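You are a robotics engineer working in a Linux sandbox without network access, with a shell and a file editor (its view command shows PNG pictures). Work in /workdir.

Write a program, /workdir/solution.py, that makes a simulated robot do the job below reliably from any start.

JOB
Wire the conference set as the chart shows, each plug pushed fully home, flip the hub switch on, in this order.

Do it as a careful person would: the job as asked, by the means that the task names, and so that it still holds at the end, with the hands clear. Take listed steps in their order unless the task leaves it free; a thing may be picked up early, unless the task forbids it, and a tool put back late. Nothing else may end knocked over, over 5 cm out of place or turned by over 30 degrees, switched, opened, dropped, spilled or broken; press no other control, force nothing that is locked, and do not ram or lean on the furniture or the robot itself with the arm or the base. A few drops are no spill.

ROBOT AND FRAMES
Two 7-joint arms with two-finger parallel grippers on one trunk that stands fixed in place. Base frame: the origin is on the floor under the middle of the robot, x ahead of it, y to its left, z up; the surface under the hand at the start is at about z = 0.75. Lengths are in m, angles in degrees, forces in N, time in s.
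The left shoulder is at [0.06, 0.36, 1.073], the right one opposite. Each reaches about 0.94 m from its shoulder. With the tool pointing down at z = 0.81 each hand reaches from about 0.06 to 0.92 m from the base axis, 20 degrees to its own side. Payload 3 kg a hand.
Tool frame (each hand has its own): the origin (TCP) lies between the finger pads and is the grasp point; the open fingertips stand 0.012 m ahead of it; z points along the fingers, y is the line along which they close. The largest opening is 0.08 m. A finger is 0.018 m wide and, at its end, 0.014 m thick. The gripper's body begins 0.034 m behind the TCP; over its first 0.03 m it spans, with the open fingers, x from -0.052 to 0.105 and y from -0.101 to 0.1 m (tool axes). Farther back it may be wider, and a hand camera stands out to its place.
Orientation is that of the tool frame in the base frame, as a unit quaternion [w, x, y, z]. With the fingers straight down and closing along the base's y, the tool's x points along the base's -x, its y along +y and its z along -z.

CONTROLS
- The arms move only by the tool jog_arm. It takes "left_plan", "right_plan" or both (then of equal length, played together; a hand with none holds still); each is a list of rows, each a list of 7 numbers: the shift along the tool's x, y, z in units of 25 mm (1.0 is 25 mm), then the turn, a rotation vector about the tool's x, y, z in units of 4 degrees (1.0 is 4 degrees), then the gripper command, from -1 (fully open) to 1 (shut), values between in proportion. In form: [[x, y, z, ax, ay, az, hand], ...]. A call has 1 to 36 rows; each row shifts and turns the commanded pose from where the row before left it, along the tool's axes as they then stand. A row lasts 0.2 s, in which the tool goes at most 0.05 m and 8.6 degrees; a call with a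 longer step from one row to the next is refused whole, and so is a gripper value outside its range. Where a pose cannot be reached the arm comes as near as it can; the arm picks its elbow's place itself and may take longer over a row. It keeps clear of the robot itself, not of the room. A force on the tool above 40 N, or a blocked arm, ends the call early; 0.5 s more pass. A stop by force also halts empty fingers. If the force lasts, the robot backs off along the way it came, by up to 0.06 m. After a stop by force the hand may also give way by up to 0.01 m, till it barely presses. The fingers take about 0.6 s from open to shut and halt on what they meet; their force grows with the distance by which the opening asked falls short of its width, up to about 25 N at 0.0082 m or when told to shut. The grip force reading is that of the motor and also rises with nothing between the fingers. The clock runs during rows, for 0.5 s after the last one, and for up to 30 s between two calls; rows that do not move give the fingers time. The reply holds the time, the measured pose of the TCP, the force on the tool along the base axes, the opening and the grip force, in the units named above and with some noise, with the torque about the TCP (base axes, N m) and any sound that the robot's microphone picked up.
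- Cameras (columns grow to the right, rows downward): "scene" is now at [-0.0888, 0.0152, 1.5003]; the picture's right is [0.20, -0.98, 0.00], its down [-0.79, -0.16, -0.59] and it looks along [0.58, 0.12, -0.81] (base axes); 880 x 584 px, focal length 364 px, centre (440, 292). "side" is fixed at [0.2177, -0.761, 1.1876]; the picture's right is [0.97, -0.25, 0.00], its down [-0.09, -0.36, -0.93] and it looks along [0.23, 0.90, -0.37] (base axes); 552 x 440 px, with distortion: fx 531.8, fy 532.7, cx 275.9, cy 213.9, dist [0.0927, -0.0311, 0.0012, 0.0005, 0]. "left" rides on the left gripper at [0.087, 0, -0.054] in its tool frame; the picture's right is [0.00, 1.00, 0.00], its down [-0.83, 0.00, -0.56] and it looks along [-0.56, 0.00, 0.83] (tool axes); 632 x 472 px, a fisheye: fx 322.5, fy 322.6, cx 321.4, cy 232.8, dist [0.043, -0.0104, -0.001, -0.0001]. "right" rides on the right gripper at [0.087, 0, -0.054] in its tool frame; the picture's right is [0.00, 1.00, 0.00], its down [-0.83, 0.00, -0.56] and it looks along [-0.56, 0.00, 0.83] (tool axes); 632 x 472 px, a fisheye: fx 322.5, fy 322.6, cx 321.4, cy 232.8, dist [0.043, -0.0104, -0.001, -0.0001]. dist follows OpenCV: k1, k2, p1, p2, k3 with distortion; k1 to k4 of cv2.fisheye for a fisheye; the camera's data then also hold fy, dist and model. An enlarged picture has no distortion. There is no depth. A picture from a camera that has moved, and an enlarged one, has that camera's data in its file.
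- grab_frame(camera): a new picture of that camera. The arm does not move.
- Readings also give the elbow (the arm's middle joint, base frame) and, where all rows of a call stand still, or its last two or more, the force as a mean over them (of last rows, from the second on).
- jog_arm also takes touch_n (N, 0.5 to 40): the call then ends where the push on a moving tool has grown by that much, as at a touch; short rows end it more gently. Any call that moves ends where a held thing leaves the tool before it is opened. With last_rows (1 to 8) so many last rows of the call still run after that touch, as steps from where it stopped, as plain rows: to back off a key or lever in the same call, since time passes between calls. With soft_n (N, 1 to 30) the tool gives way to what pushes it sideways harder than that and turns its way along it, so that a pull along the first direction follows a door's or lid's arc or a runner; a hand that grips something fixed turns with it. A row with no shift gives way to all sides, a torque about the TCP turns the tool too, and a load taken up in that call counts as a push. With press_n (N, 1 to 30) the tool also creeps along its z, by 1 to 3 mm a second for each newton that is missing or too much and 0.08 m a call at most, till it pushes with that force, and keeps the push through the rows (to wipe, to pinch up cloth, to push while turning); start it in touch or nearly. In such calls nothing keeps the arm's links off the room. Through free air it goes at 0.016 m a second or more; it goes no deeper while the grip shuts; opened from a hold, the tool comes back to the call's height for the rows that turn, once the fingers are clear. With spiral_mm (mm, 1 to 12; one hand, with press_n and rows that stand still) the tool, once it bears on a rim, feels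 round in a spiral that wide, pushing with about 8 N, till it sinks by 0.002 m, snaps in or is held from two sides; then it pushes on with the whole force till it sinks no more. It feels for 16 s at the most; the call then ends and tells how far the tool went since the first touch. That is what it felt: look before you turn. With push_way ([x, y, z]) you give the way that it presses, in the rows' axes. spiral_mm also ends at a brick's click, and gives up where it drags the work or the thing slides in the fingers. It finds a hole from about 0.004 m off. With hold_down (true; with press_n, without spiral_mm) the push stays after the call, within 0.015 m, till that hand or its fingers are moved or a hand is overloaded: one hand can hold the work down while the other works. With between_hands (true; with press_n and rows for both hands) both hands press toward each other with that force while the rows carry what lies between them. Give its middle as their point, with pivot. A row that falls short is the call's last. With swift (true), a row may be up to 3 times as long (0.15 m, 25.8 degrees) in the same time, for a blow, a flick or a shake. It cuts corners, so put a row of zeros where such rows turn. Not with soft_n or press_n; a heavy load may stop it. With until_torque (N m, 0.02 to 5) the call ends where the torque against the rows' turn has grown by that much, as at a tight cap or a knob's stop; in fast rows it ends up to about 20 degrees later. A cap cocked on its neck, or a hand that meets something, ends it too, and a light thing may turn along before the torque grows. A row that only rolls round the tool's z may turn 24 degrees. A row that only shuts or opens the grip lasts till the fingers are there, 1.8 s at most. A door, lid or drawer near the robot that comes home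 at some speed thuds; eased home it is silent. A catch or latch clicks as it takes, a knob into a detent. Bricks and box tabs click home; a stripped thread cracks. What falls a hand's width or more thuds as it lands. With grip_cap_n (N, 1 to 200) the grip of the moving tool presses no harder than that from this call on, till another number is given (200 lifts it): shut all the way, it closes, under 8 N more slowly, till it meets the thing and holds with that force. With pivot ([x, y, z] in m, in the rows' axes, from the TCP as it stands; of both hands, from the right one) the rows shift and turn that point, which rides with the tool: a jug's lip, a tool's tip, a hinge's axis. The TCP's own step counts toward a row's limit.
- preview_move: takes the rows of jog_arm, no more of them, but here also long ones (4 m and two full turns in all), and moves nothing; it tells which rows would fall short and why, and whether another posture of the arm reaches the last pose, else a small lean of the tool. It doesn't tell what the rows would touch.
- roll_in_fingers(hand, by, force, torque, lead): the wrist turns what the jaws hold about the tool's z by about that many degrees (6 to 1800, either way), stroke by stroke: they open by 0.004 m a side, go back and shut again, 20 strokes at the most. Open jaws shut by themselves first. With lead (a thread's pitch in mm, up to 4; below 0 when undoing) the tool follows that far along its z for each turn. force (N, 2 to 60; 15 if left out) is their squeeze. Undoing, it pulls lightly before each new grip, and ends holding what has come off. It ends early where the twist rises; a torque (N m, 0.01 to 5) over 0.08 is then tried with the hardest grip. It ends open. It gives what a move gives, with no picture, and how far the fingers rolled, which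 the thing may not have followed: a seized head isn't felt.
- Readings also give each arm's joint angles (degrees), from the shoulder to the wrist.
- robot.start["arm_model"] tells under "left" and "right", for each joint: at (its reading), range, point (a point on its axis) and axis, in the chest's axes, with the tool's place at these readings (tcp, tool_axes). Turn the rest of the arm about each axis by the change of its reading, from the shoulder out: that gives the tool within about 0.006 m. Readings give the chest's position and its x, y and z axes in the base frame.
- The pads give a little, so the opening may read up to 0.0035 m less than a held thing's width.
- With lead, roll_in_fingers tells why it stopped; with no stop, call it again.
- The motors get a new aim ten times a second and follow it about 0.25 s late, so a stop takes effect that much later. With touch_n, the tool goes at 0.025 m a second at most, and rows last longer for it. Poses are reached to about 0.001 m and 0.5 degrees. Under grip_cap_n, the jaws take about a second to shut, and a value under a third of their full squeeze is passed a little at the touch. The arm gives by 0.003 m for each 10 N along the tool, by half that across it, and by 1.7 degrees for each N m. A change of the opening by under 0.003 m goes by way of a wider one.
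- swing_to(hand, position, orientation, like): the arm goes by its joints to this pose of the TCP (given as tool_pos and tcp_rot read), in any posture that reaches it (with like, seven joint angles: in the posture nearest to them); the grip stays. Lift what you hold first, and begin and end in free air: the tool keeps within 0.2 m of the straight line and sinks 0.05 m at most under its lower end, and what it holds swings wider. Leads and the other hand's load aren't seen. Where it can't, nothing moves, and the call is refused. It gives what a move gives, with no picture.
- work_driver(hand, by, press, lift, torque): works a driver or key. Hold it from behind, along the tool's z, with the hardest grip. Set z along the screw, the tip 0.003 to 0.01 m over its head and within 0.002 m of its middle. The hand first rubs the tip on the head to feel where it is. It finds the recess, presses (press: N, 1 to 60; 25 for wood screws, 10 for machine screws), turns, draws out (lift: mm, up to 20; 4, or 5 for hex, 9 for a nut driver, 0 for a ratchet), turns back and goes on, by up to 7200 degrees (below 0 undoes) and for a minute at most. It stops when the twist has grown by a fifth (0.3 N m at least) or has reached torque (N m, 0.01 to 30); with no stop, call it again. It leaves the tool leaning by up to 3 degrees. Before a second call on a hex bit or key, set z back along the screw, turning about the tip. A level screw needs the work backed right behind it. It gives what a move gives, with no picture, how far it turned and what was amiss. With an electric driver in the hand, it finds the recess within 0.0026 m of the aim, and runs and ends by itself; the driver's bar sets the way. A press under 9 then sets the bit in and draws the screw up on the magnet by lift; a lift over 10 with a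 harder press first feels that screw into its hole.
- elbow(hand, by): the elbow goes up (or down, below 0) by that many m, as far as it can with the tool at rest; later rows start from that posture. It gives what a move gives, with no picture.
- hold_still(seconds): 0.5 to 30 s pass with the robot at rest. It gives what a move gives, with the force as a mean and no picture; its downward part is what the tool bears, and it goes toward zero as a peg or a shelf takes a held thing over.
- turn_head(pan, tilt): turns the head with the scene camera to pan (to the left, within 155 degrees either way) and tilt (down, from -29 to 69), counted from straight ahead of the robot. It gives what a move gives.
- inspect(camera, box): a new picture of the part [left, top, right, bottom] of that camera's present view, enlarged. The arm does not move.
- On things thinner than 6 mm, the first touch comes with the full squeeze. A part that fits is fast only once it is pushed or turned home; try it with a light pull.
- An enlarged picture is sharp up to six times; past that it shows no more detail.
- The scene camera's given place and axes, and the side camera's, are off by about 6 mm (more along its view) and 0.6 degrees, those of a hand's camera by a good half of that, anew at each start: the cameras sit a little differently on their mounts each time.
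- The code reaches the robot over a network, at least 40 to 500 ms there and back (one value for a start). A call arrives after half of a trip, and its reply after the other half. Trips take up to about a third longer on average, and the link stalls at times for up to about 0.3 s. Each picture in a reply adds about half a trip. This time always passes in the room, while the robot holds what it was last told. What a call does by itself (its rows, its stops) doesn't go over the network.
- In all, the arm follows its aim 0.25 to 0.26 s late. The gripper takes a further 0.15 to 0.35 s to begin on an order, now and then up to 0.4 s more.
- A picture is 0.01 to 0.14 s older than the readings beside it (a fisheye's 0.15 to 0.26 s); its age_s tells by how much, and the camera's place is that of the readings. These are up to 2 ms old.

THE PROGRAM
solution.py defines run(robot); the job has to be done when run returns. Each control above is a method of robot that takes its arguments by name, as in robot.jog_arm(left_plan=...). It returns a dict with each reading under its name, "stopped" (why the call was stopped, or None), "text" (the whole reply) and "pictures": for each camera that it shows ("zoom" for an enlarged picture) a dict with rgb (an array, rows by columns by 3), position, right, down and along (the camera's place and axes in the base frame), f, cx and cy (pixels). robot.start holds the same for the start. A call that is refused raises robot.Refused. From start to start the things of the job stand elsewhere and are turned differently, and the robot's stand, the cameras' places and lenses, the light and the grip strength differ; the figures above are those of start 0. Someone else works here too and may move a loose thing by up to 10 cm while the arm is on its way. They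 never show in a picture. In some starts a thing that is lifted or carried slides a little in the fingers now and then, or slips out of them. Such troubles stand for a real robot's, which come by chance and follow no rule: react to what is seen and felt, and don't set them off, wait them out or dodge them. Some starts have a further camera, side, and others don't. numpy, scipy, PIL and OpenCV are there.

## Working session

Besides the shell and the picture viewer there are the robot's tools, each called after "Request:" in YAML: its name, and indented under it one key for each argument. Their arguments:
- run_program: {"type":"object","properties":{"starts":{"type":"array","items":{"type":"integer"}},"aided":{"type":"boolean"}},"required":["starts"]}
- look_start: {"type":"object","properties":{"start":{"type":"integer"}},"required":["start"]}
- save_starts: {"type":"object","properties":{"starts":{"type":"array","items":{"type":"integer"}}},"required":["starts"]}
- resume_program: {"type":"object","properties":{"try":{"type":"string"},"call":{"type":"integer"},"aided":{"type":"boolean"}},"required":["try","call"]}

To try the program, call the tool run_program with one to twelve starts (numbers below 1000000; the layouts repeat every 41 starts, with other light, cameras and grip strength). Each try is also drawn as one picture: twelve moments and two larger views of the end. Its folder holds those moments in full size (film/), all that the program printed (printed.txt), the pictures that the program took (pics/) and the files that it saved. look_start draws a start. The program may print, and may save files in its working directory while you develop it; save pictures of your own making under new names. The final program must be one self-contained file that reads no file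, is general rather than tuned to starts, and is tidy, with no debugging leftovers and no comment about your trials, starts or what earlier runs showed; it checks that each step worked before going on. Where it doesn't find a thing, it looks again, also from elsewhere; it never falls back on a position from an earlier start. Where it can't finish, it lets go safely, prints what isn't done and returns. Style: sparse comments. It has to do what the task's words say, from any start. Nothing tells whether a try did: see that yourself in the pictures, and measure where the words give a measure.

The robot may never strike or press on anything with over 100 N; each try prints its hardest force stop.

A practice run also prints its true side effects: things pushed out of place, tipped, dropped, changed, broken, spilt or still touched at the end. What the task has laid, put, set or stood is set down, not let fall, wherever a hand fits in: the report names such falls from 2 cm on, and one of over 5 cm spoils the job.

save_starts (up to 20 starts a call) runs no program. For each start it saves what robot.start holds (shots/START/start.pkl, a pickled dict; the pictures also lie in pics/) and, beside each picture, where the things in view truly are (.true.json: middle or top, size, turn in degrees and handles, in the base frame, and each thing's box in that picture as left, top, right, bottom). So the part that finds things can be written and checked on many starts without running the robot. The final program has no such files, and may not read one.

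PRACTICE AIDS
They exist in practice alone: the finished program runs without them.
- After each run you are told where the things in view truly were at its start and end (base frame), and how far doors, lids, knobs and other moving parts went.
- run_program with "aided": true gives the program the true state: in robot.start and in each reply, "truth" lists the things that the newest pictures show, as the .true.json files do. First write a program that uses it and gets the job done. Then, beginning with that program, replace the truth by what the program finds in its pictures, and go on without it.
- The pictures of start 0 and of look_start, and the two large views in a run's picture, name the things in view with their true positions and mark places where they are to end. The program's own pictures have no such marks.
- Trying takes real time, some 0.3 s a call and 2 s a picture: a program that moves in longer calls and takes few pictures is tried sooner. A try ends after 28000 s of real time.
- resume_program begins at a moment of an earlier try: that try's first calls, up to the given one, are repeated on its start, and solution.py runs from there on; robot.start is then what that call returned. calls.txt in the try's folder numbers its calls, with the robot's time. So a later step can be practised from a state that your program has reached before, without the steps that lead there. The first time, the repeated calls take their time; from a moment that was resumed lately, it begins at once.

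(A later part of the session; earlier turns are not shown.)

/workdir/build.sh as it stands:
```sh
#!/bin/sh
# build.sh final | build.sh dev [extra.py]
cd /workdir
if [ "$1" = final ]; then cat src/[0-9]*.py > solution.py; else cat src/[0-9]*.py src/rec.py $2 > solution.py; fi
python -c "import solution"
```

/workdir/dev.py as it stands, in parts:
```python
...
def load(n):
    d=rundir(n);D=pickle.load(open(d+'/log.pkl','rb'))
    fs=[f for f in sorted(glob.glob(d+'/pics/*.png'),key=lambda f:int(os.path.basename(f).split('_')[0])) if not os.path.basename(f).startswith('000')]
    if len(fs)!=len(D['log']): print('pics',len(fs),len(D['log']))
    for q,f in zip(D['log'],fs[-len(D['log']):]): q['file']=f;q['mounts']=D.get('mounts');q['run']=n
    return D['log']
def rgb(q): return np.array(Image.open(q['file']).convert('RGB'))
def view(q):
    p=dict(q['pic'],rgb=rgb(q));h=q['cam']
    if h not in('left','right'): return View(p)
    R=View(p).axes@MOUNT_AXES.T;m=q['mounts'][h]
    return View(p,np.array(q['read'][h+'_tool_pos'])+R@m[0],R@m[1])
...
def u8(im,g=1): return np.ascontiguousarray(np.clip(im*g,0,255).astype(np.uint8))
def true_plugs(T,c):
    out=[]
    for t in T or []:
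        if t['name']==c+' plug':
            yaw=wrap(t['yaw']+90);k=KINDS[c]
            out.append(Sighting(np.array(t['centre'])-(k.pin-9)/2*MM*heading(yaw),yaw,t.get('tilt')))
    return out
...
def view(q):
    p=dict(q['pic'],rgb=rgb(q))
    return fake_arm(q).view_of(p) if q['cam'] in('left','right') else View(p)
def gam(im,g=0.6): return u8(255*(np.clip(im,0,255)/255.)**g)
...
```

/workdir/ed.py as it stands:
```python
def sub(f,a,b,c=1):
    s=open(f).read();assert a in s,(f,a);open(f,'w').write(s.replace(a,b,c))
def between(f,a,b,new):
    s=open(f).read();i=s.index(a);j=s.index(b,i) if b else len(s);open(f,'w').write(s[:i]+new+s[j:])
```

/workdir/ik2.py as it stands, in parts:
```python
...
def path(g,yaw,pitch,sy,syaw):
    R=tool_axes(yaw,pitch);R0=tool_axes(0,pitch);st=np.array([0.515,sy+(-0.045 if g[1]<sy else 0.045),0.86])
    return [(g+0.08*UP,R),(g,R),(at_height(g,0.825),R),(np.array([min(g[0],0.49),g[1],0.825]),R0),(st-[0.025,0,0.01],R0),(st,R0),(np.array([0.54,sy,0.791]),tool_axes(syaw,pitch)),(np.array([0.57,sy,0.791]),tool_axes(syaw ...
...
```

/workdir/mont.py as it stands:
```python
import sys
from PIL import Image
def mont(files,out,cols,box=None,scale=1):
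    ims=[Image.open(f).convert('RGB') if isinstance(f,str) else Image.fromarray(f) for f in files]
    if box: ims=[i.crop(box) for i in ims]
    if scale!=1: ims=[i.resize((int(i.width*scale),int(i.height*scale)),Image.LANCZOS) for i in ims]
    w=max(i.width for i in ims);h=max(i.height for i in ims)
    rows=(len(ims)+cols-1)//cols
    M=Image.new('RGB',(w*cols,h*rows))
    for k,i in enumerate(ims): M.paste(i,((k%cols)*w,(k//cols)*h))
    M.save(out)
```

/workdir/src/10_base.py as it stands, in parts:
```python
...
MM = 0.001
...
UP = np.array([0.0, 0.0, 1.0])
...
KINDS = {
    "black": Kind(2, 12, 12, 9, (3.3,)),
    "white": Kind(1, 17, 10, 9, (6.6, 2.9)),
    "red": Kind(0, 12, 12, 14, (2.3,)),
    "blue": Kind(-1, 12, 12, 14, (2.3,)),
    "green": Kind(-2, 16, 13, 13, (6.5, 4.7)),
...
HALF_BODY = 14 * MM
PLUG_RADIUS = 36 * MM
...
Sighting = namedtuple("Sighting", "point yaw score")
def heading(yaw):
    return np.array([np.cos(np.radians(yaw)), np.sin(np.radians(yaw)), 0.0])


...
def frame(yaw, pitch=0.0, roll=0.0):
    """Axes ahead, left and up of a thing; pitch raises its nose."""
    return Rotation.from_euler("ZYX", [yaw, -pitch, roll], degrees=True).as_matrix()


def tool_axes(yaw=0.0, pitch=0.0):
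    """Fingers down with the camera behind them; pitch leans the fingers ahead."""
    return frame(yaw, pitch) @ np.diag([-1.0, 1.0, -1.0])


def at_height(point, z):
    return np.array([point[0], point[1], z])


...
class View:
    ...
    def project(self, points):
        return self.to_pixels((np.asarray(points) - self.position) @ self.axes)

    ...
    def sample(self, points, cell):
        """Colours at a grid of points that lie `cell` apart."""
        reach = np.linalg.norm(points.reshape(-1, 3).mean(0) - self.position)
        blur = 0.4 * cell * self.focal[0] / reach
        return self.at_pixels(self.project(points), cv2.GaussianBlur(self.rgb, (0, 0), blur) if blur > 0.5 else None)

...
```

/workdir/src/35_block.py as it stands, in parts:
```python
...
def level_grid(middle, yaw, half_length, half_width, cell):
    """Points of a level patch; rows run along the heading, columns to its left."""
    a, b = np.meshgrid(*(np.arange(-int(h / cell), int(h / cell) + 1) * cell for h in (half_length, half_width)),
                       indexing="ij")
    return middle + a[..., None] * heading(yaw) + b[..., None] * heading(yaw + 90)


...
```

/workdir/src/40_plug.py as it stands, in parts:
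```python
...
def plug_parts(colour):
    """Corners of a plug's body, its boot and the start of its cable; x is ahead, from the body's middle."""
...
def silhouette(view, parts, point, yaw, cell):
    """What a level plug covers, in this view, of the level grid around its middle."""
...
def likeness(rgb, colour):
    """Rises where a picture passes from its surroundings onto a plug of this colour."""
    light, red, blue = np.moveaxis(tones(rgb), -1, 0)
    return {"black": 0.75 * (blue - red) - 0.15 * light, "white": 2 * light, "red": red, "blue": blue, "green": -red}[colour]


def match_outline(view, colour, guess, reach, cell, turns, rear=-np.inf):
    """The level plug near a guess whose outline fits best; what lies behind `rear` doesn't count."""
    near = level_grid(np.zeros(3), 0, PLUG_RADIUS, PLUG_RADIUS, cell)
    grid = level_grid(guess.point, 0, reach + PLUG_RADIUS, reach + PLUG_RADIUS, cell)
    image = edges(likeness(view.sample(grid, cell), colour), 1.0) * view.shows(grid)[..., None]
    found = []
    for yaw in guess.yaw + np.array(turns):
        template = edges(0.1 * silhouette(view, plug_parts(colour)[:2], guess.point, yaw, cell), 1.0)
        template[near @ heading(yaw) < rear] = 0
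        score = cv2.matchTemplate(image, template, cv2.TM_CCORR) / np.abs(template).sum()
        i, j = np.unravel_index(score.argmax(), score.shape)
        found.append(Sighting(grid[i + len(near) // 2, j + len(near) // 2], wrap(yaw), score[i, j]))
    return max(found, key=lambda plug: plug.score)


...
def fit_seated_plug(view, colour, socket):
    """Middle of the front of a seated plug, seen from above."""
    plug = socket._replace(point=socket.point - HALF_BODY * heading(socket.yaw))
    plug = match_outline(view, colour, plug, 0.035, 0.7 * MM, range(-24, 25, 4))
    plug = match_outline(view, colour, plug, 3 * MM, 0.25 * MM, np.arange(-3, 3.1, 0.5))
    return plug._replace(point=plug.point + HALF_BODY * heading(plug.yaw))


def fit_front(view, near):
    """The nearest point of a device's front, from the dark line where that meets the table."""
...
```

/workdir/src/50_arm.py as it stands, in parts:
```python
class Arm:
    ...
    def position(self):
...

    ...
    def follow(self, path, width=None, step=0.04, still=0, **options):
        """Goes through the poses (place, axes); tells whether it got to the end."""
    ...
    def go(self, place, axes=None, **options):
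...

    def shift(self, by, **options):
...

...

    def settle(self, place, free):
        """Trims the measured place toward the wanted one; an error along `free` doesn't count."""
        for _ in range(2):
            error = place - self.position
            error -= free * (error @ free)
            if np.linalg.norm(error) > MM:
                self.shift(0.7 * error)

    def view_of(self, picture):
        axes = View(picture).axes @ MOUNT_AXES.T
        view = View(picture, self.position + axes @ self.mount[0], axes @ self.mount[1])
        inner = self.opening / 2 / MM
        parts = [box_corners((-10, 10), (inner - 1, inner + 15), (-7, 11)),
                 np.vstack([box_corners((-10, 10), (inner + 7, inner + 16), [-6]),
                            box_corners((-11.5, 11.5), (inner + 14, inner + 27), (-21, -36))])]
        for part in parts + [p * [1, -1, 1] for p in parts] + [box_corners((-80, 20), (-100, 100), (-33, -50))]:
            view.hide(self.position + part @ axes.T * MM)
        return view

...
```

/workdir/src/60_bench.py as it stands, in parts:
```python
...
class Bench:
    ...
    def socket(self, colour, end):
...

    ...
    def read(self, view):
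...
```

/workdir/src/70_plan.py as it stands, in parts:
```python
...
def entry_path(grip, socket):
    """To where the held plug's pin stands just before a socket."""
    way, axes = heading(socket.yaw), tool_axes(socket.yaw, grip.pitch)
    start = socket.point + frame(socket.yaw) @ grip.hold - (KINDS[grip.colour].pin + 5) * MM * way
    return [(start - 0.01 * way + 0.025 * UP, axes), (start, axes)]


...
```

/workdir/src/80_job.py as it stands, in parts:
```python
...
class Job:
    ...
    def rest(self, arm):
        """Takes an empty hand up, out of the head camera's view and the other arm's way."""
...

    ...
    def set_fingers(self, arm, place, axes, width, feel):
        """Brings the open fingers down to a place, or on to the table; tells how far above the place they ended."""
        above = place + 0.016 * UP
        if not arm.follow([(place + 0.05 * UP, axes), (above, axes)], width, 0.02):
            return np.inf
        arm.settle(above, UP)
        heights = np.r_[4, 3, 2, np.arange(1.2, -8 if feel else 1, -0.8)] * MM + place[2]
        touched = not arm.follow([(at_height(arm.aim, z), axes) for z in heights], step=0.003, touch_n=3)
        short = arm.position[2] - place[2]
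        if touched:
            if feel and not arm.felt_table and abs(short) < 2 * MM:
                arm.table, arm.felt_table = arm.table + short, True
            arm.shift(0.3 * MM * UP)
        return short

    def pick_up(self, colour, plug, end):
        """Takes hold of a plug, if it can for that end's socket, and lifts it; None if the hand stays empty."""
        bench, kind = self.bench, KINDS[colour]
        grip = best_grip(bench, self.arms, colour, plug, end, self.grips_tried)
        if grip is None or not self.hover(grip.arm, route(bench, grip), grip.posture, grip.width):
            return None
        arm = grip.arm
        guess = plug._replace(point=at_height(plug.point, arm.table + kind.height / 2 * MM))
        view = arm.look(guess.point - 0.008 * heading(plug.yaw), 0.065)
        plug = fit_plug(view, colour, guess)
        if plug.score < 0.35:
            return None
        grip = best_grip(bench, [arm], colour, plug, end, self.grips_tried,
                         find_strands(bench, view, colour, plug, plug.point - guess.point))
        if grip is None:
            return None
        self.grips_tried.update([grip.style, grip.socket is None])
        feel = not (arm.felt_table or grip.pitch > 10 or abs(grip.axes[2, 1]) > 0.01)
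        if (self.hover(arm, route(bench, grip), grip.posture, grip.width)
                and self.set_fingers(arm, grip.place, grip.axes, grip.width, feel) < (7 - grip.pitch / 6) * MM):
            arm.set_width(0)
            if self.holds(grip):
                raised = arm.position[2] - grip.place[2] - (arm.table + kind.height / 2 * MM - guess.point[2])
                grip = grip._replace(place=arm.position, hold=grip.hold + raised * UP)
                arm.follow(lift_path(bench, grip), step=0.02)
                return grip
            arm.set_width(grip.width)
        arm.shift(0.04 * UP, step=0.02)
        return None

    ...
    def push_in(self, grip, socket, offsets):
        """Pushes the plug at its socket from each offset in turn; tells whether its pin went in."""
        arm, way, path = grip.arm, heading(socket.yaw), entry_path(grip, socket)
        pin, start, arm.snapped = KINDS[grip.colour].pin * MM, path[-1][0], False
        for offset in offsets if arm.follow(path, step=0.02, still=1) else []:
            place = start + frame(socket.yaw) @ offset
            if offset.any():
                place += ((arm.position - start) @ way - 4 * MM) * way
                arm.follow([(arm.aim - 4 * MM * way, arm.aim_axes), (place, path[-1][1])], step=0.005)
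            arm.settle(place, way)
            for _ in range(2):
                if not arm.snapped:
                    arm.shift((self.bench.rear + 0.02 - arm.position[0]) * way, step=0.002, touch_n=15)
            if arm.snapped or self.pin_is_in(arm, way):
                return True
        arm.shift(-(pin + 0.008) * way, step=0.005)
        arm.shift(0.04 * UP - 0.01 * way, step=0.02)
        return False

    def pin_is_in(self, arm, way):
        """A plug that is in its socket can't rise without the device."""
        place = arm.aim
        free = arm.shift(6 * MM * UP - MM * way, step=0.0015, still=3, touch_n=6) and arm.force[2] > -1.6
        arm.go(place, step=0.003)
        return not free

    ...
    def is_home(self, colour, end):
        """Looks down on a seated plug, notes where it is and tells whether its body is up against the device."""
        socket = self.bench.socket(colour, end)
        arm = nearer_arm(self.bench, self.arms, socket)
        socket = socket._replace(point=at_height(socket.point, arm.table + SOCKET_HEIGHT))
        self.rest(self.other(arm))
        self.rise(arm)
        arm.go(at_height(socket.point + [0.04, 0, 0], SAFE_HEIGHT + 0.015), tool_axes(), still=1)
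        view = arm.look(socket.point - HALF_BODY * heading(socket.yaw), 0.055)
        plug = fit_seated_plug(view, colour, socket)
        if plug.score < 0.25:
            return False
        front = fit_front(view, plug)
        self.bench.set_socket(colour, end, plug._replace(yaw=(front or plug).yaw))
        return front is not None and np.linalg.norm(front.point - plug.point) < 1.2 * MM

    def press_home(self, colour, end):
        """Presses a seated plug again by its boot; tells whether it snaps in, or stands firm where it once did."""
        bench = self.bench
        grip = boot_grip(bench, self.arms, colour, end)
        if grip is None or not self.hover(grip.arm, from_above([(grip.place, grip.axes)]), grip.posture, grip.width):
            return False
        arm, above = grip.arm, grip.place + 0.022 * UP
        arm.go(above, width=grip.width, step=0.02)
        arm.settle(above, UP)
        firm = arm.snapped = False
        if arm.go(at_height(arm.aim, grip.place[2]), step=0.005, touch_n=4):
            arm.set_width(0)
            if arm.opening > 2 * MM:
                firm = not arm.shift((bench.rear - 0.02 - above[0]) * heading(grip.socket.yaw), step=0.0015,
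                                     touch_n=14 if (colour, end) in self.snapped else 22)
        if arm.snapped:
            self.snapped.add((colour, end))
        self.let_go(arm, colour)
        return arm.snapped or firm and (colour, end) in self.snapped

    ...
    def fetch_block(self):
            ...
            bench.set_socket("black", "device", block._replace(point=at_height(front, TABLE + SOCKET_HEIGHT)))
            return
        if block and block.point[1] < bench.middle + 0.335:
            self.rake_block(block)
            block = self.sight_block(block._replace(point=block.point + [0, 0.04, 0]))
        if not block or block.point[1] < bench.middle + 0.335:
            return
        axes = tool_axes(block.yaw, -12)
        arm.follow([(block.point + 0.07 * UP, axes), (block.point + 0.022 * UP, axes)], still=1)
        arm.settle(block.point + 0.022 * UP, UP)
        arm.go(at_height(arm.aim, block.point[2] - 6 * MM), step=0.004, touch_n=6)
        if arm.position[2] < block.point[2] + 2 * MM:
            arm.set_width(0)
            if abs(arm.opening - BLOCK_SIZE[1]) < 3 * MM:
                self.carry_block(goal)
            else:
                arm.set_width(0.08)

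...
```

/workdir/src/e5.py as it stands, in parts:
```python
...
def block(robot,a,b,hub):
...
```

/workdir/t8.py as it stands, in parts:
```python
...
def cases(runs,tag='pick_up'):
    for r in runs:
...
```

View /workdir/v/a.png

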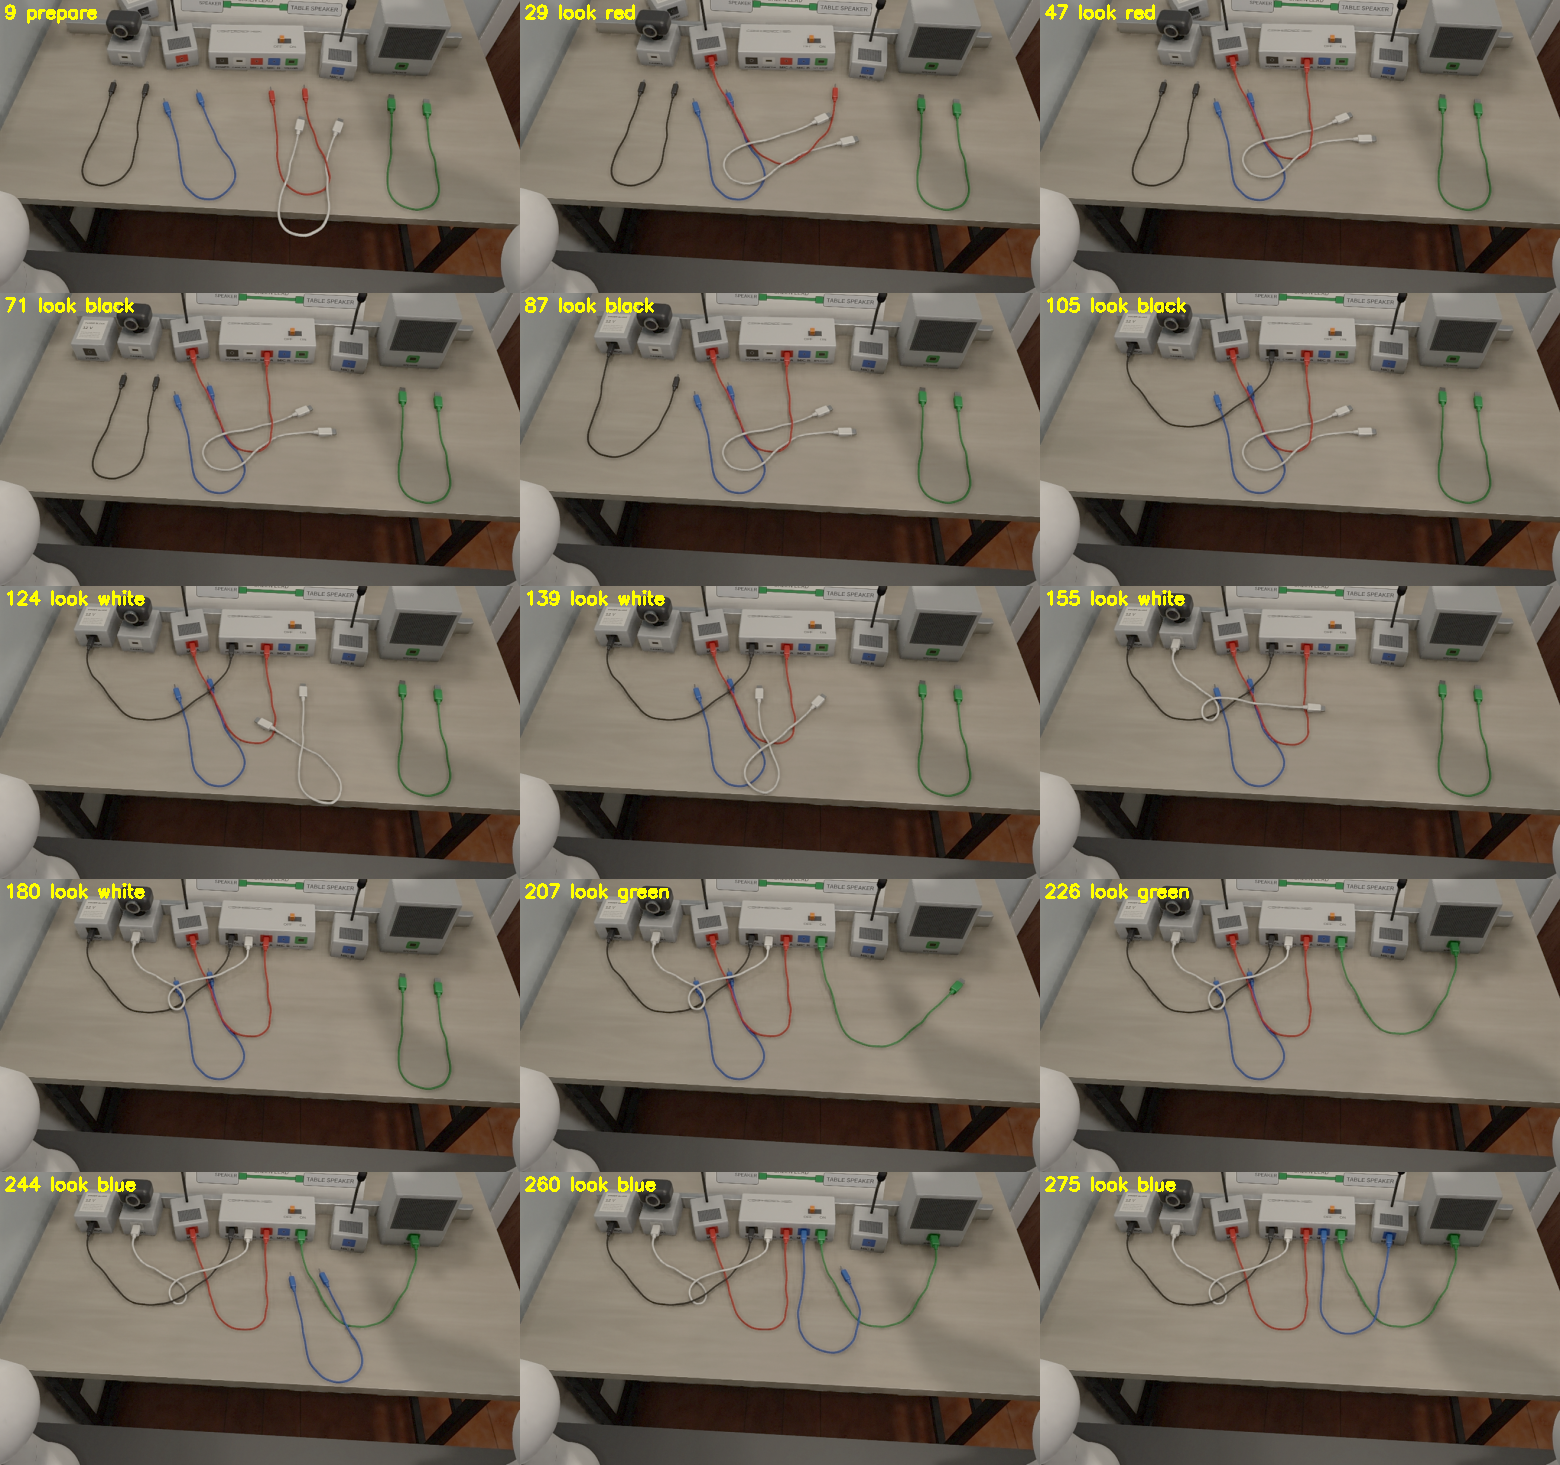

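```bash
cd /workdir; cat > t16.py <<'E'
exec(open('dev.py').read())
import re
A={};
for d in sorted(glob.glob('runs/0*')):
    if not os.path.exists(d+'/trace.txt') or int(d[5:8])<13: continue
    tags={int(l.split()[0][1:]):l.split()[3] for l in open(d+'/trace.txt') if l.startswith('#')}
    aim={};seq=[]
    for n,name,kw,r in pickle.load(open(d+'/log.pkl','rb'))['moves']:
        if name not in('jog_arm','swing_to'): continue
        h=kw.get('hand') or ('left' if 'left_plan' in kw else 'right')
        P=np.array(r[h+'_tool_pos']);R=Rotation.from_quat(np.roll(r[h+'_tcp_rot'],-1)).as_matrix()
        if name=='swing_to': aim[h]=(np.array(kw['position']),Rotation.from_quat(np.roll(kw['orientation'],-1)).as_matrix());continue
        if h not in aim: continue
        p,a=p0,_=aim[h]
        for row in kw[h+'_plan']: p=p+a@np.array(row[:3])*0.025;a=a@Rotation.from_rotvec(np.array(row[3:6])*4,degrees=True).as_matrix()
        seq.append(dict(tag=tags.get(n),e=(P-p)/MM,d=(p-p0)/MM,touch='touch_n' in kw,stop=r['stopped'],snap='snap' in r['text'],n=(d[5:8],n),rot=Rotation.from_matrix(R@a.T).as_rotvec(degrees=True)))
        aim[h]=(P,R) if r['stopped'] or 'out of reach' in r['text'] else (p,a)
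    for a,b in zip(seq,seq[1:]):
        if a['tag']==b['tag'] and a['tag'] in('set_fingers','push_in') and not a['touch']:
            k=(a['tag'],'arrive' if np.linalg.norm(a['d'])>8 else 'trim','final' if b['touch'] else 'trim')
            if b['tag']=='push_in' and b['touch']:
                w=b['d']/np.linalg.norm(b['d']);b['e']=b['e']-w*(b['e']@w);k+=(b['snap'],)
            A.setdefault(k,[]).append(np.r_[a['e'],b['e']])
for k,v in sorted(A.items()):
    v=np.array(v);print(k,len(v),'mean',v.mean(0).round(1),'sd',v.std(0).round(2),'slope',[round(np.polyfit(v[:,i],v[:,i+3],1)[0],2).item() for i in range(3)])
E
python t16.py
```

```text
('push_in', 'arrive', 'final', False) 8 mean [-0.   0.1 -0.1 -0.   0.  -0.2] sd [0.86 0.5  0.39 0.03 0.85 0.64] slope [0.02, 0.83, -0.07]
('push_in', 'arrive', 'final', True) 24 mean [-0.1  0.1 -0.1 -0.1  0.5 -0.2] sd [0.68 0.38 0.54 0.17 1.37 0.31] slope [-0.05, 0.34, 0.12]
('push_in', 'arrive', 'trim') 40 mean [-0.   0.  -0.4  0.1  0.1 -0.2] sd [0.93 1.17 1.03 0.67 0.84 0.73] slope [0.49, 0.6, 0.61]
('push_in', 'trim', 'final', False) 11 mean [ 0.3  0.   0.2 -0.  -0.  -0.1] sd [0.62 0.97 0.53 0.04 1.21 0.61] slope [0.01, 0.43, 0.23]
('push_in', 'trim', 'final', True) 30 mean [ 0.1  0.  -0.3 -0.   0.2 -0.4] sd [0.71 0.75 0.79 0.08 0.79 0.71] slope [-0.04, 0.52, 0.66]
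('push_in', 'trim', 'trim') 6 mean [ 0.2 -0.5  0.2  0.1 -0.4  0.3] sd [0.51 1.26 0.74 0.46 1.11 0.56] slope [0.86, 0.75, 0.28]
('set_fingers', 'arrive', 'final') 60 mean [-0.1  0.  -0.1 -0.  -0.1  2.3] sd [0.46 0.53 0.94 0.64 0.53 3.26] slope [0.02, 0.1, 0.7]
('set_fingers', 'arrive', 'trim') 72 mean [-0.3 -0.1  0.  -0.2 -0.  -0. ] sd [1.27 1.09 1.01 1.03 0.79 0.76] slope [0.72, 0.61, 0.64]
('set_fingers', 'trim', 'final') 72 mean [-0.2 -0.   0.   0.1 -0.1  2.8] sd [0.96 0.77 0.79 0.62 0.49 3.68] slope [0.21, 0.08, 0.66]
('set_fingers', 'trim', 'trim') 4 mean [-0.5  0.4 -0.7 -0.3  0.1 -0.6] sd [1.06 1.12 0.54 0.84 0.86 1.  ] slope [0.73, 0.77, 1.21]
```

```bash
cd /workdir && cat > src/x6.py <<'E'

def dev_work(job):
    rng=np.random.default_rng(0);out=[]
    for a in job.arms: job.rest(a)
    for arm,ys in zip(job.arms,((0.4,0.3,0.2,0.1,0.05,0.0,-0.05),(0.05,0,-0.05,-0.1,-0.15))):
        arm.go([0.5,ys[0],1.05])
        for y in ys:
            for k in range(2):
                pitch=rng.choice([0,8]) if abs(y)>0.12 else rng.choice([0,8,14]);yaw=rng.normal(0,5);ax=tool_axes(yaw,pitch);way=heading(yaw)
                s=np.array([0.5,y+rng.normal(0,0.01),0.84])
                arm.go(s+[-0.025,0.045*(2*k-1),0.085],tool_axes(0,pitch),still=1)
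                arm.follow([(s-0.01*way+0.025*UP,ax),(s,ax)],step=0.02,still=1);e=[(arm.position-arm.aim)@frame(yaw)]
                for j in range(3):
                    arm.shift(0.006*way,step=0.0021,touch_n=15);e.append((arm.position-arm.aim)@frame(yaw))
                out.append(np.array(e)/MM)
        job.rest(arm)
    out=np.array(out);np.save('e.npy',out)
    for i in (1,2): print(out[:,:,i].mean(0).round(2),out[:,:,i].std(0).round(2),np.corrcoef(out[:,:,i].T).round(2).tolist())
E
./build.sh dev src/x6.py; python - <<'E'
exec(open('dev.py').read())
L=load(26);ims=[]
for q in L:
    if q['tag']=='is_home black':
        c='black';v=view(q);p=min(true_plugs(q['truth'],c),key=lambda p:abs(p.point[1]-v.position[1]))
        f=fit_seated_plug(v,c,p._replace(point=p.point+[0.014,0,0]));m=f.point-HALF_BODY*heading(f.yaw)
        raw=v.sample(level_grid(m,0,PLUG_RADIUS,PLUG_RADIUS,0.0002),0.0002);im=gam(raw,0.5);ims.append(im.copy())
        s=silhouette(v,plug_parts(c)[:2],m,f.yaw,0.0002);k=likeness(raw,c);im=u8(np.dstack([(k-k.min())/np.ptp(k)]*3),255)
        cv2.drawContours(im,cv2.findContours((s>0.5).astype(np.uint8),0,1)[0],-1,(255,0,0),1);ims.append(im)
mont(ims,'v/a.png',4)
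E
```

```text
(no output)
```

Request:
run_program:
  starts: [44]
  aided: true

```text
start 44: the program ran to its end; ended at 191 s after 128 calls; force stops 0; side effects: none; picture: runs/027_start44/film.png
truly, at the start (base frame, m): black lead middle [0.351, 0.347, 0.752]; black plug middle [0.486, 0.31, 0.756], turned -120.0 degrees; black plug middle [0.45, 0.248, 0.756], turned -120.0 degrees; white lead middle [0.369, -0.249, 0.752]; white plug middle [0.473, -0.156, 0.755], turned -63.0 degrees; white plug middle [0.505, -0.221, 0.755], turned -63.0 degrees; red lead middle [0.4, 0.003, 0.752]; red plug middle [0.541, 0.024, 0.756], turned -96.0 degrees; red plug middle [0.533, -0.048, 0.756], turned -96.0 degrees; blue lead middle [0.363, 0.157, 0.752]; blue plug middle [0.503, 0.176, 0.756], turned -97.0 degrees; blue plug middle [0.494, 0.105, 0.756], turned -97.0 degrees; green lead middle [0.381, -0.384, 0.752]; green plug middle [0.482, -0.284, 0.756], turned -60.0 degrees; green plug middle [0.518, -0.347, 0.756], turned -60.0 degrees; hub switch middle [0.629, -0.041, 0.814], slid to 0.0 (shut 0.0, open 0.012)
truly, at the end (base frame, m): black lead middle [0.351, 0.347, 0.752]; black plug middle [0.486, 0.31, 0.756], turned -120.0 degrees; black plug middle [0.45, 0.248, 0.756], turned -120.0 degrees; white lead middle [0.369, -0.249, 0.752]; white plug middle [0.473, -0.156, 0.755], turned -63.0 degrees; white plug middle [0.505, -0.221, 0.755], turned -63.0 degrees; red lead middle [0.4, 0.003, 0.752]; red plug middle [0.541, 0.024, 0.756], turned -96.0 degrees; red plug middle [0.533, -0.048, 0.756], turned -96.0 degrees; blue lead middle [0.363, 0.157, 0.752]; blue plug middle [0.503, 0.176, 0.756], turned -97.0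 degrees; blue plug middle [0.494, 0.105, 0.756], turned -97.0 degrees; green lead middle [0.381, -0.384, 0.752]; green plug middle [0.482, -0.284, 0.756], turned -60.0 degrees; green plug middle [0.518, -0.347, 0.756], turned -60.0 degrees; hub switch middle [0.629, -0.041, 0.814], slid to 0.0 (shut 0.0, open 0.012)
truly, parts that move: hub switch slides from 0 (shut) to 12 (open) mm: 0 at the start, 0 to 0 on the way, 0 at the end
[0.52 0.25 0.44 0.32] [1.27 0.67 0.49 0.54] [[1.0, 0.63, 0.35, 0.35], [0.63, 1.0, 0.23, 0.01], [0.35, 0.23, 1.0, 0.47], [0.35, 0.01, 0.47, 1.0]]
[-1.55 -1.33 -1.32 -1.38] [1.11 0.77 0.82 0.79] [[1.0, 0.64, 0.55, 0.57], [0.64, 1.0, 0.64, 0.73], [0.55, 0.64, 1.0, 0.72], [0.57, 0.73, 0.72, 1.0]]
Not done: black lead at the device, black lead at the hub, white lead at the device, white lead at the hub, red lead at the device, red lead at the hub, blue lead at the device, blue lead at the hub, green lead at the device, green lead at the hub, hub switch
clock 190.7 calls 128
```

View /workdir/v/a.png

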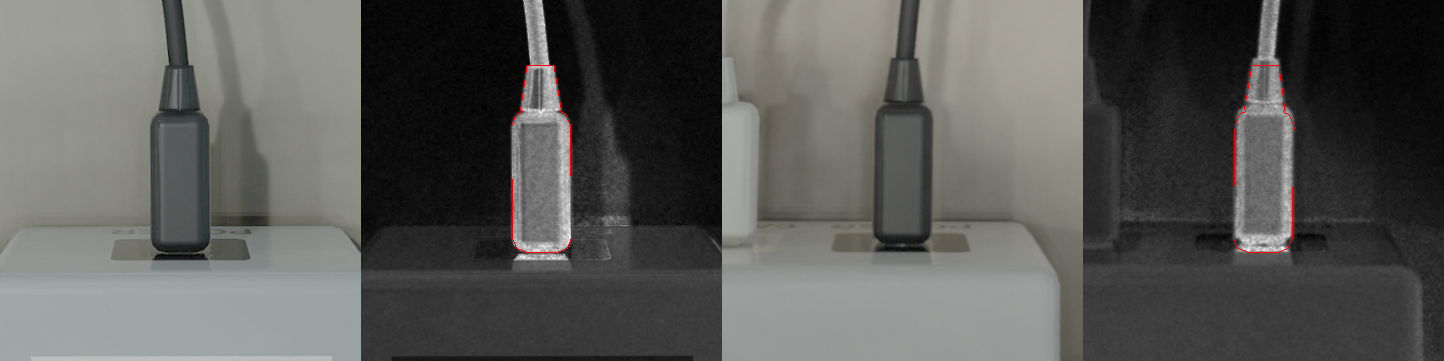

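```bash
cd /workdir && python - <<'E'
exec(open('dev.py').read())
e=np.load('runs/027_start44/e.npy');print(e[:,2:].mean(1).round(1).T)
for hyp in ('asked','measured','pos measured','rot measured'):
  E=[]
  for d in sorted(glob.glob('runs/0*')):
    if not os.path.exists(d+'/trace.txt') or int(d[5:8])<22: continue
    aim={}
    for n,name,kw,r in pickle.load(open(d+'/log.pkl','rb'))['moves']:
        if name not in('jog_arm','swing_to'): continue
        h=kw.get('hand') or ('left' if 'left_plan' in kw else 'right')
        P=np.array(r[h+'_tool_pos']);R=Rotation.from_quat(np.roll(r[h+'_tcp_rot'],-1)).as_matrix()
        if name=='swing_to':
            aim[h]=(P if hyp in('measured','pos measured') else np.array(kw['position']),R if hyp in('measured','rot measured') else Rotation.from_quat(np.roll(kw['orientation'],-1)).as_matrix());txt=r['text'];continue
        if h not in aim: continue
        p,a=aim[h]
        for row in kw[h+'_plan']: p=p+a@np.array(row[:3])*0.025;a=a@Rotation.from_rotvec(np.array(row[3:6])*4,degrees=True).as_matrix()
        if r['stopped'] or 'out of reach' in r['text']: del aim[h];continue
        aim[h]=p,a;E.append(np.r_[(P-p)/MM,Rotation.from_matrix(R@a.T).as_rotvec(degrees=True)])
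  E=np.array(E);print(hyp,len(E),np.median(E,0).round(2),(1.48*np.median(np.abs(E),0)).round(2))
print(txt[-300:])
E
```

```text
[[ 0.8 -0.5 -0.   0.9  1.4  2.3  0.9  0.9  0.8  1.2  0.5  1.8  0.6  0.   0.6 -0.  -1.2  0.2  0.6 -1.3 -0.9 -1.4 -0.9 -1.1]
 [ 0.8  0.9  0.7  0.2  0.1 -0.5  0.3  0.7  0.1 -0.3  0.4  0.9  1.1  0.1  0.1  0.1 -0.5  0.2  0.7  0.4  0.8  0.9  0.4  0.5]
 [-0.   0.1 -1.  -0.1 -1.4 -1.4 -1.5 -1.2 -1.5 -1.6 -1.8 -2.1 -2.6 -2.7 -0.4 -1.4 -1.2 -0.9 -0.9 -0.6 -1.7 -1.8 -2.3 -2. ]]
asked 720 [ 0.1   0.01 -0.19  0.    0.    0.  ] [1.04 0.89 1.17 0.17 0.16 0.17]
measured 720 [ 0.15  0.1  -0.1   0.    0.01  0.  ] [1.17 1.18 1.15 0.17 0.17 0.14]
pos measured 720 [ 0.14 -0.02 -0.1   0.    0.    0.  ] [1.18 0.96 1.18 0.17 0.16 0.17]
rot measured 720 [ 0.11  0.12 -0.19  0.    0.01  0.  ] [1.12 1.23 1.14 0.17 0.17 0.14]
0.02]
right_opening: 0.0801
right_gripper_force: 0.1
right_joint angles: [0.1, -30.3, 1.0, 126.6, 0.6, 83.7, 0.7]
right_elbow: [-0.0283, -0.3601, 1.3873]
chest position: [0.0001, 0.0001, 1.073]
chest axes: [[1.0, -0.0002, -0.0001], [0.0002, 1.0, 0.0], [0.0001, 0.0, 1.0]]
head pan, tilt: [-1.7, 51.5]
```

```bash
cd /workdir && python - <<'E'
exec(open('dev.py').read())
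e=np.load('runs/027_start44/e.npy');print(e[:14,:,2].T.round(1));print(e[:14,:,1].T.round(1))
for dec in (9,3,2,1):
  for mid in (0,0.5,1):
    E=[];aim={}
    for d in ('runs/027_start44','runs/026_start54','runs/025_start54'):
      E=[]
      for n,name,kw,r in pickle.load(open(d+'/log.pkl','rb'))['moves']:
        if name not in('jog_arm','swing_to'): continue
        h=kw.get('hand') or ('left' if 'left_plan' in kw else 'right')
        P=np.array(r[h+'_tool_pos'])
        if name=='swing_to':
            aim[h]=(np.array(kw['position']),Rotation.from_quat(np.roll(kw['orientation'],-1)).as_matrix());continue
        if h not in aim: continue
        p,a=aim[h]
        for row in np.round(kw[h+'_plan'],dec): p=p+a@Rotation.from_rotvec(row[3:6]*4*mid,degrees=True).as_matrix()@row[:3]*0.025;a=a@Rotation.from_rotvec(row[3:6]*4,degrees=True).as_matrix()
        if r['stopped'] or 'out of reach' in r['text']: del aim[h];continue
        aim[h]=p,a;E.append((P-p)/MM)
      print(dec,mid,np.mean(E,0).round(2),np.sqrt(np.mean(np.square(E),0)).round(2),end=' | ')
    print()
E
```

```text
[[ 0.8 -0.4 -0.7 -1.1  0.3 -2.7 -2.7 -0.4 -3.  -2.  -0.9 -1.5 -1.9 -3.1]
 [-0.4 -0.4 -0.4 -0.5  0.  -1.1 -1.8 -1.6 -1.3 -2.3 -1.6 -2.  -1.5 -2.7]
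 [-0.4  0.2 -1.1  0.5 -1.6 -1.5 -2.  -1.  -1.5 -1.4 -1.9 -2.1 -2.2 -2.4]
 [ 0.3  0.  -0.9 -0.8 -1.2 -1.3 -1.  -1.4 -1.5 -1.9 -1.7 -2.1 -3.1 -3.1]]
[[ 2.3  1.1  1.6  0.9  1.6  0.3 -2.   1.3 -0.4 -1.3 -0.7  1.5  0.1 -1.2]
 [ 0.6  0.8 -0.3  1.2 -0.1  0.8 -1.1  0.6 -0.1  0.6  0.3  0.5 -0.3 -0.4]
 [ 0.7  0.9  0.3  0.1  0.3 -0.6  0.3  0.8  0.4 -0.2  0.9  0.5  0.6  0.4]
 [ 0.8  0.8  1.2  0.2 -0.1 -0.4  0.3  0.6 -0.2 -0.4 -0.1  1.4  1.6 -0.2]]
9 0 [ 0.06  0.42 -1.41] [1.27 1.1  1.76] | 9 0 [ 0.04 -0.18 -0.17] [1.2  1.48 1.2 ] | 9 0 [ 0.17 -0.12  0.05] [1.12 1.24 1.22] | 
9 0.5 [-2.01 -0.71 -1.04] [2.52 1.61 1.5 ] | 9 0.5 [ 0.22  0.2  -0.15] [1.46 1.8  1.24] | 9 0.5 [ 0.13 -0.13  0.03] [1.13 1.49 1.23] | 
9 1 [-4.21 -1.84 -0.51] [5.01 3.13 1.41] | 9 1 [ 0.4   0.59 -0.13] [2.16 2.53 1.3 ] | 9 1 [ 0.07 -0.14  0.02] [1.17 1.99 1.24] | 
3 0 [ 0.21  0.37 -1.56] [1.39 1.08 1.93] | 3 0 [ 0.03 -0.18 -0.15] [1.2  1.49 1.2 ] | 3 0 [ 0.17 -0.12  0.05] [1.13 1.24 1.22] | 
3 0.5 [-1.86 -0.75 -1.19] [2.4  1.67 1.66] | 3 0.5 [ 0.2   0.2  -0.13] [1.46 1.82 1.23] | 3 0.5 [ 0.13 -0.13  0.03] [1.13 1.47 1.23] | 
3 1 [-4.06 -1.88 -0.66] [4.86 3.2  1.5 ] | 3 1 [ 0.39  0.59 -0.12] [2.16 2.54 1.3 ] | 3 1 [ 0.08 -0.14  0.02] [1.17 1.98 1.24] | 
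2 0 [-0.24  1.28 -2.71] [1.5  1.65 3.12] | 2 0 [-0.4  -0.17 -0.06] [1.36 1.48 1.46] | 2 0 [-0.05 -0.16  0.3 ] [1.31 1.28 1.34] | 
2 0.5 [-2.33  0.18 -2.35] [2.82 1.49 2.81] | 2 0.5 [-0.22  0.21 -0.04] [1.56 1.77 1.44] | 2 0.5 [-0.09 -0.17  0.28] [1.35 1.55 1.35] | 
2 1 [-4.55 -0.93 -1.83] [5.3  2.71 2.46] | 2 1 [-0.04  0.6  -0.03] [2.21 2.49 1.44] | 2 1 [-0.14 -0.18  0.27] [1.42 2.06 1.36] | 
1 0 [-36.93   0.75 -32.27] [43.58  5.86 36.7 ] | 1 0 [-1.12  0.23 -3.65] [ 5.54  3.47 12.22] | 1 0 [-0.68  1.54 -1.63] [4.43 5.3  5.2 ] | 
1 0.5 [-39.18  -0.31 -31.95] [45.81  5.19 36.41] | 1 0.5 [-0.95  0.58 -3.62] [ 5.05  3.78 12.28] | 1 0.5 [-0.72  1.53 -1.65] [4.45 5.36 5.23] | 
1 1 [-41.56  -1.37 -31.47] [48.25  4.88 35.91] | 1 1 [-0.77  0.93 -3.6 ] [ 4.64  4.29 12.35] | 1 1 [-0.77  1.52 -1.67] [4.48 5.51 5.26] | 
```

```bash
cd /workdir && python - <<'E'
from ed import *
f='src/50_arm.py'
between(f,'    def settle(self','    def view_of','''    def close_in(self, path, way):
        """Ends a path slowly along a way, so that friction evens out, and notes how far the tool stays off to the side."""
        place, axes = path[-1]
        if not self.follow(path[:-1] + [(place - back * MM * way, axes) for back in (9, 6, 4, 2, 0)], step=0.02):
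            return False
        error = self.position - place
        self.aim = place + 0.7 * (error - way * (error @ way))
        return True

''')
f='src/70_plan.py'
sub(f,"(start - 0.01 * way + 0.025 * UP, axes)","(start - 0.014 * way + 0.025 * UP, axes)")
f='src/80_job.py'
sub(f,'''        above = place + 0.016 * UP
        if not arm.follow([(place + 0.05 * UP, axes), (above, axes)], width, 0.02):
            return np.inf
        arm.settle(above, UP)
''','''        if not arm.follow([(place + up * MM * UP, axes) for up in (50, 26, 21, 18, 16)], width, 0.025):
            return np.inf
''')
between(f,"        arm, way, path = grip.arm, heading(socket.yaw), entry_path","    def pin_is_in",'''        arm, way, (*lead_in, (start, axes)) = grip.arm, heading(socket.yaw), entry_path(grip, socket)
        arm.snapped = False
        for offset in offsets:
            place = start + frame(socket.yaw) @ offset
            if not arm.close_in(lead_in + [(place, axes)], way):
                break
            stroke = (self.bench.rear + 0.02 - place[0]) * way
            arm.follow([(place + MM * way, axes), (place + stroke, axes)], step=0.002, touch_n=15)
            if not arm.snapped:
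                arm.shift(stroke, step=0.002, touch_n=15)
            if arm.snapped or self.pin_is_in(arm, way):
                return True
            lead_in, start = [], start + ((arm.position - start) @ way - 5 * MM) * way
        arm.shift(-(KINDS[grip.colour].pin + 8) * MM * way, step=0.005)
        arm.shift(0.04 * UP - 0.01 * way, step=0.02)
        return False

''')
sub(f,'''        arm, above = grip.arm, grip.place + 0.022 * UP
        arm.go(above, width=grip.width, step=0.02)
        arm.settle(above, UP)
        firm = arm.snapped = False
        if arm.go(at_height(arm.aim, grip.place[2]), step=0.005, touch_n=4):
''','''        arm = grip.arm
        firm = arm.snapped = False
        if self.set_fingers(arm, grip.place, grip.axes, grip.width, False) < 5 * MM:
''')
sub(f,"(bench.rear - 0.02 - above[0])","(bench.rear - 0.02 - grip.place[0])")
sub(f,'''        arm.follow([(block.point + 0.07 * UP, axes), (block.point + 0.022 * UP, axes)], still=1)
        arm.settle(block.point + 0.022 * UP, UP)
        arm.go(at_height(arm.aim, block.point[2] - 6 * MM), step=0.004, touch_n=6)
''','''        arm.close_in([(block.point + 0.07 * UP, axes), (block.point + 0.022 * UP, axes)], -UP)
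        arm.follow([(block.point + 0.02 * UP, axes), (block.point - 0.006 * UP, axes)], step=0.004, touch_n=6)
''')
f='src/40_plug.py'
sub(f,"turns, rear=-np.inf):","turns, rear=-np.inf, front=np.inf):")
sub(f,"what lies behind `rear` doesn't count.","only the part from `rear` to `front` counts.")
sub(f,"template[near @ heading(yaw) < rear] = 0","template[(near @ heading(yaw) < rear) | (near @ heading(yaw) > front)] = 0")
sub(f,'''    plug = match_outline(view, colour, plug, 3 * MM, 0.25 * MM, np.arange(-3, 3.1, 0.5))''','''    # The plug's front runs into its mirror image on the glossy plate.
    plug = match_outline(view, colour, plug, 4 * MM, 0.25 * MM, np.arange(-3, 3.1, 0.5), front=10 * MM)''')
E
cat > t13.py <<'E'
exec(open('t8.py').read().split("if __name__")[0])
runs=sys.argv[1:] or ['025','026']
for r,q in list(cases(runs,'sight_plug'))[:21]+list(cases(runs,'is_home')):
    v=view(q);c=q['tag'].split()[1]
    for p in true_plugs(q['truth'],c):
        if v.position[2]<1 or p.point[2]<0.775 or np.linalg.norm(v.project(p.point)/v.rgb.shape[0]-0.5)>0.36: continue
        g=Sighting(at_height(p.point+[0.014,0,0]+rng.normal(0,0.005,3),0.782),p.yaw+rng.normal(0,4),1);t=time.time()
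        f=fit_seated_plug(v,c,g);l=fit_front(v,f)
        print(q['n'],c[:3],'%.2f %.1f'%(f.score,(l.point-f.point)[0]/MM),end=' | ')
print(time.time()-t)
E
python t13.py
```

```text
422 whi 0.85 0.2 | 424 red 0.84 -0.0 | 427 bla 0.43 0.2 | 429 whi 0.85 0.2 | 431 red 0.89 0.3 | 433 blu 0.90 0.1 | 435 gre 0.83 1.4 | 437 blu 0.85 0.4 | 439 gre 0.84 -0.1 | 465 whi 0.85 0.3 | 467 red 0.84 -0.1 | 470 bla 0.44 0.2 | 472 whi 0.86 0.3 | 474 red 0.89 0.2 | 476 blu 0.89 0.3 | 277 bla 0.57 -0.1 | 279 whi 0.86 0.1 | 281 red 0.84 0.1 | 284 bla 0.43 0.2 | 286 whi 0.86 0.3 | 288 red 0.90 0.3 | 290 blu 0.89 0.2 | 292 gre 0.84 0.1 | 294 blu 0.86 0.3 | 296 gre 0.84 0.2 | 0.16046953201293945
```

```bash
cd /workdir && python - <<'E'
from ed import *
f='src/80_job.py'
sub(f,"arm.shift(stroke, step=0.002, touch_n=15)","arm.go(place + stroke, axes, step=0.002, touch_n=15)")
sub(f,"< 1.2 * MM","< 0.9 * MM")
E
./build.sh dev
```

```text
(no output)
```

Request:
run_program:
  starts: [53]
  aided: true

```text
start 53: the program ran to its end; ended at 941 s after 458 calls; force stops 2, the hardest at 40 N; side effects: none; picture: runs/028_start53/film.png
truly, at the start (base frame, m): black lead middle [0.332, 0.188, 0.753]; black plug middle [0.455, 0.251, 0.756], turned -77.0 degrees; black plug middle [0.473, 0.182, 0.756], turned -84.0 degrees; white lead middle [0.33, -0.055, 0.753]; white plug middle [0.462, 0.0, 0.755], turned -85.0 degrees; white plug middle [0.466, -0.081, 0.755], turned -80.0 degrees; red lead middle [0.384, -0.024, 0.752]; red plug middle [0.503, 0.04, 0.756], turned -87.0 degrees; red plug middle [0.53, -0.027, 0.756], turned -79.0 degrees; blue lead middle [0.369, 0.185, 0.754]; blue plug middle [0.507, 0.218, 0.756], turned -91.0 degrees;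 blue plug middle [0.504, 0.146, 0.756], turned -92.0 degrees; green lead middle [0.332, -0.185, 0.752]; green plug middle [0.468, -0.224, 0.756], turned -121.0 degrees; green plug middle [0.431, -0.286, 0.756], turned -121.0 degrees; hub switch middle [0.617, -0.042, 0.814], slid to 0.0 (shut 0.0, open 0.012)
truly, at the end (base frame, m): black lead middle [0.467, 0.223, 0.77]; black plug middle [0.573, 0.388, 0.782], turned -96.0 degrees; black plug middle [0.579, 0.088, 0.782], turned -91.0 degrees; white lead middle [0.428, 0.099, 0.763]; white plug middle [0.526, 0.222, 0.757], turned -56.0 degrees; white plug middle [0.579, 0.05, 0.782], turned -90.0 degrees; red lead middle [0.448, 0.099, 0.765]; red plug middle [0.581, 0.173, 0.782], turned -89.0 degrees; red plug middle [0.581, 0.012, 0.782], turned -91.0 degrees; blue lead middle [0.473, -0.026, 0.762]; blue plug middle [0.558, -0.022, 0.777], turned -119.0 degrees; blue plug middle [0.544, -0.066, 0.784], turned 138.0 degrees; green lead middle [0.46, -0.17, 0.76]; green plug middle [0.58, -0.065, 0.78], turned -89.0 degrees; green plug middle [0.579, -0.311, 0.782], turned -89.0 degrees; hub switch middle [0.63, -0.042, 0.814], slid to 0.0 (shut 0.0, open 0.012)
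truly, parts that move: hub switch slides from 0 (shut) to 12 (open) mm: 0 at the start, 0 to 0 on the way, 0 at the end
19:red in | 35:red in | [STOP 57 carry_block  limit at 40 ] fetch_block 75:bla in | 90:bla .in | push_by_boot [STOP 112 set_fingers  limit at 40 ] 121:pull-whi 133:whi lay_down 152:whi in | 168:whi lay_down 188:whi lay_down 207:whi~relay lay_down 222:whi lay_down 241:whi~relay lay_down 256:whi lay_down 276:whi~relay lay_down 291:whi lay_down 309:whi~relay lay_down 323:gre~relay lay_down 337:gre in | 352:gre in | 360:pull-blu-FAIL 361:pull-blu-FAIL 370:blu hoist in | 392:blu .FAIL | ...in | [STOP 423 push_by_boot  the arm was blocked (hand on something outsi] push_by_boot blu60/none press_home bla42/0.5 red89/0.4 bla31/-0.7 whi83/0.3 red89/0.3 blu45/none press_home ABORT
clock 941.3 calls 458
```

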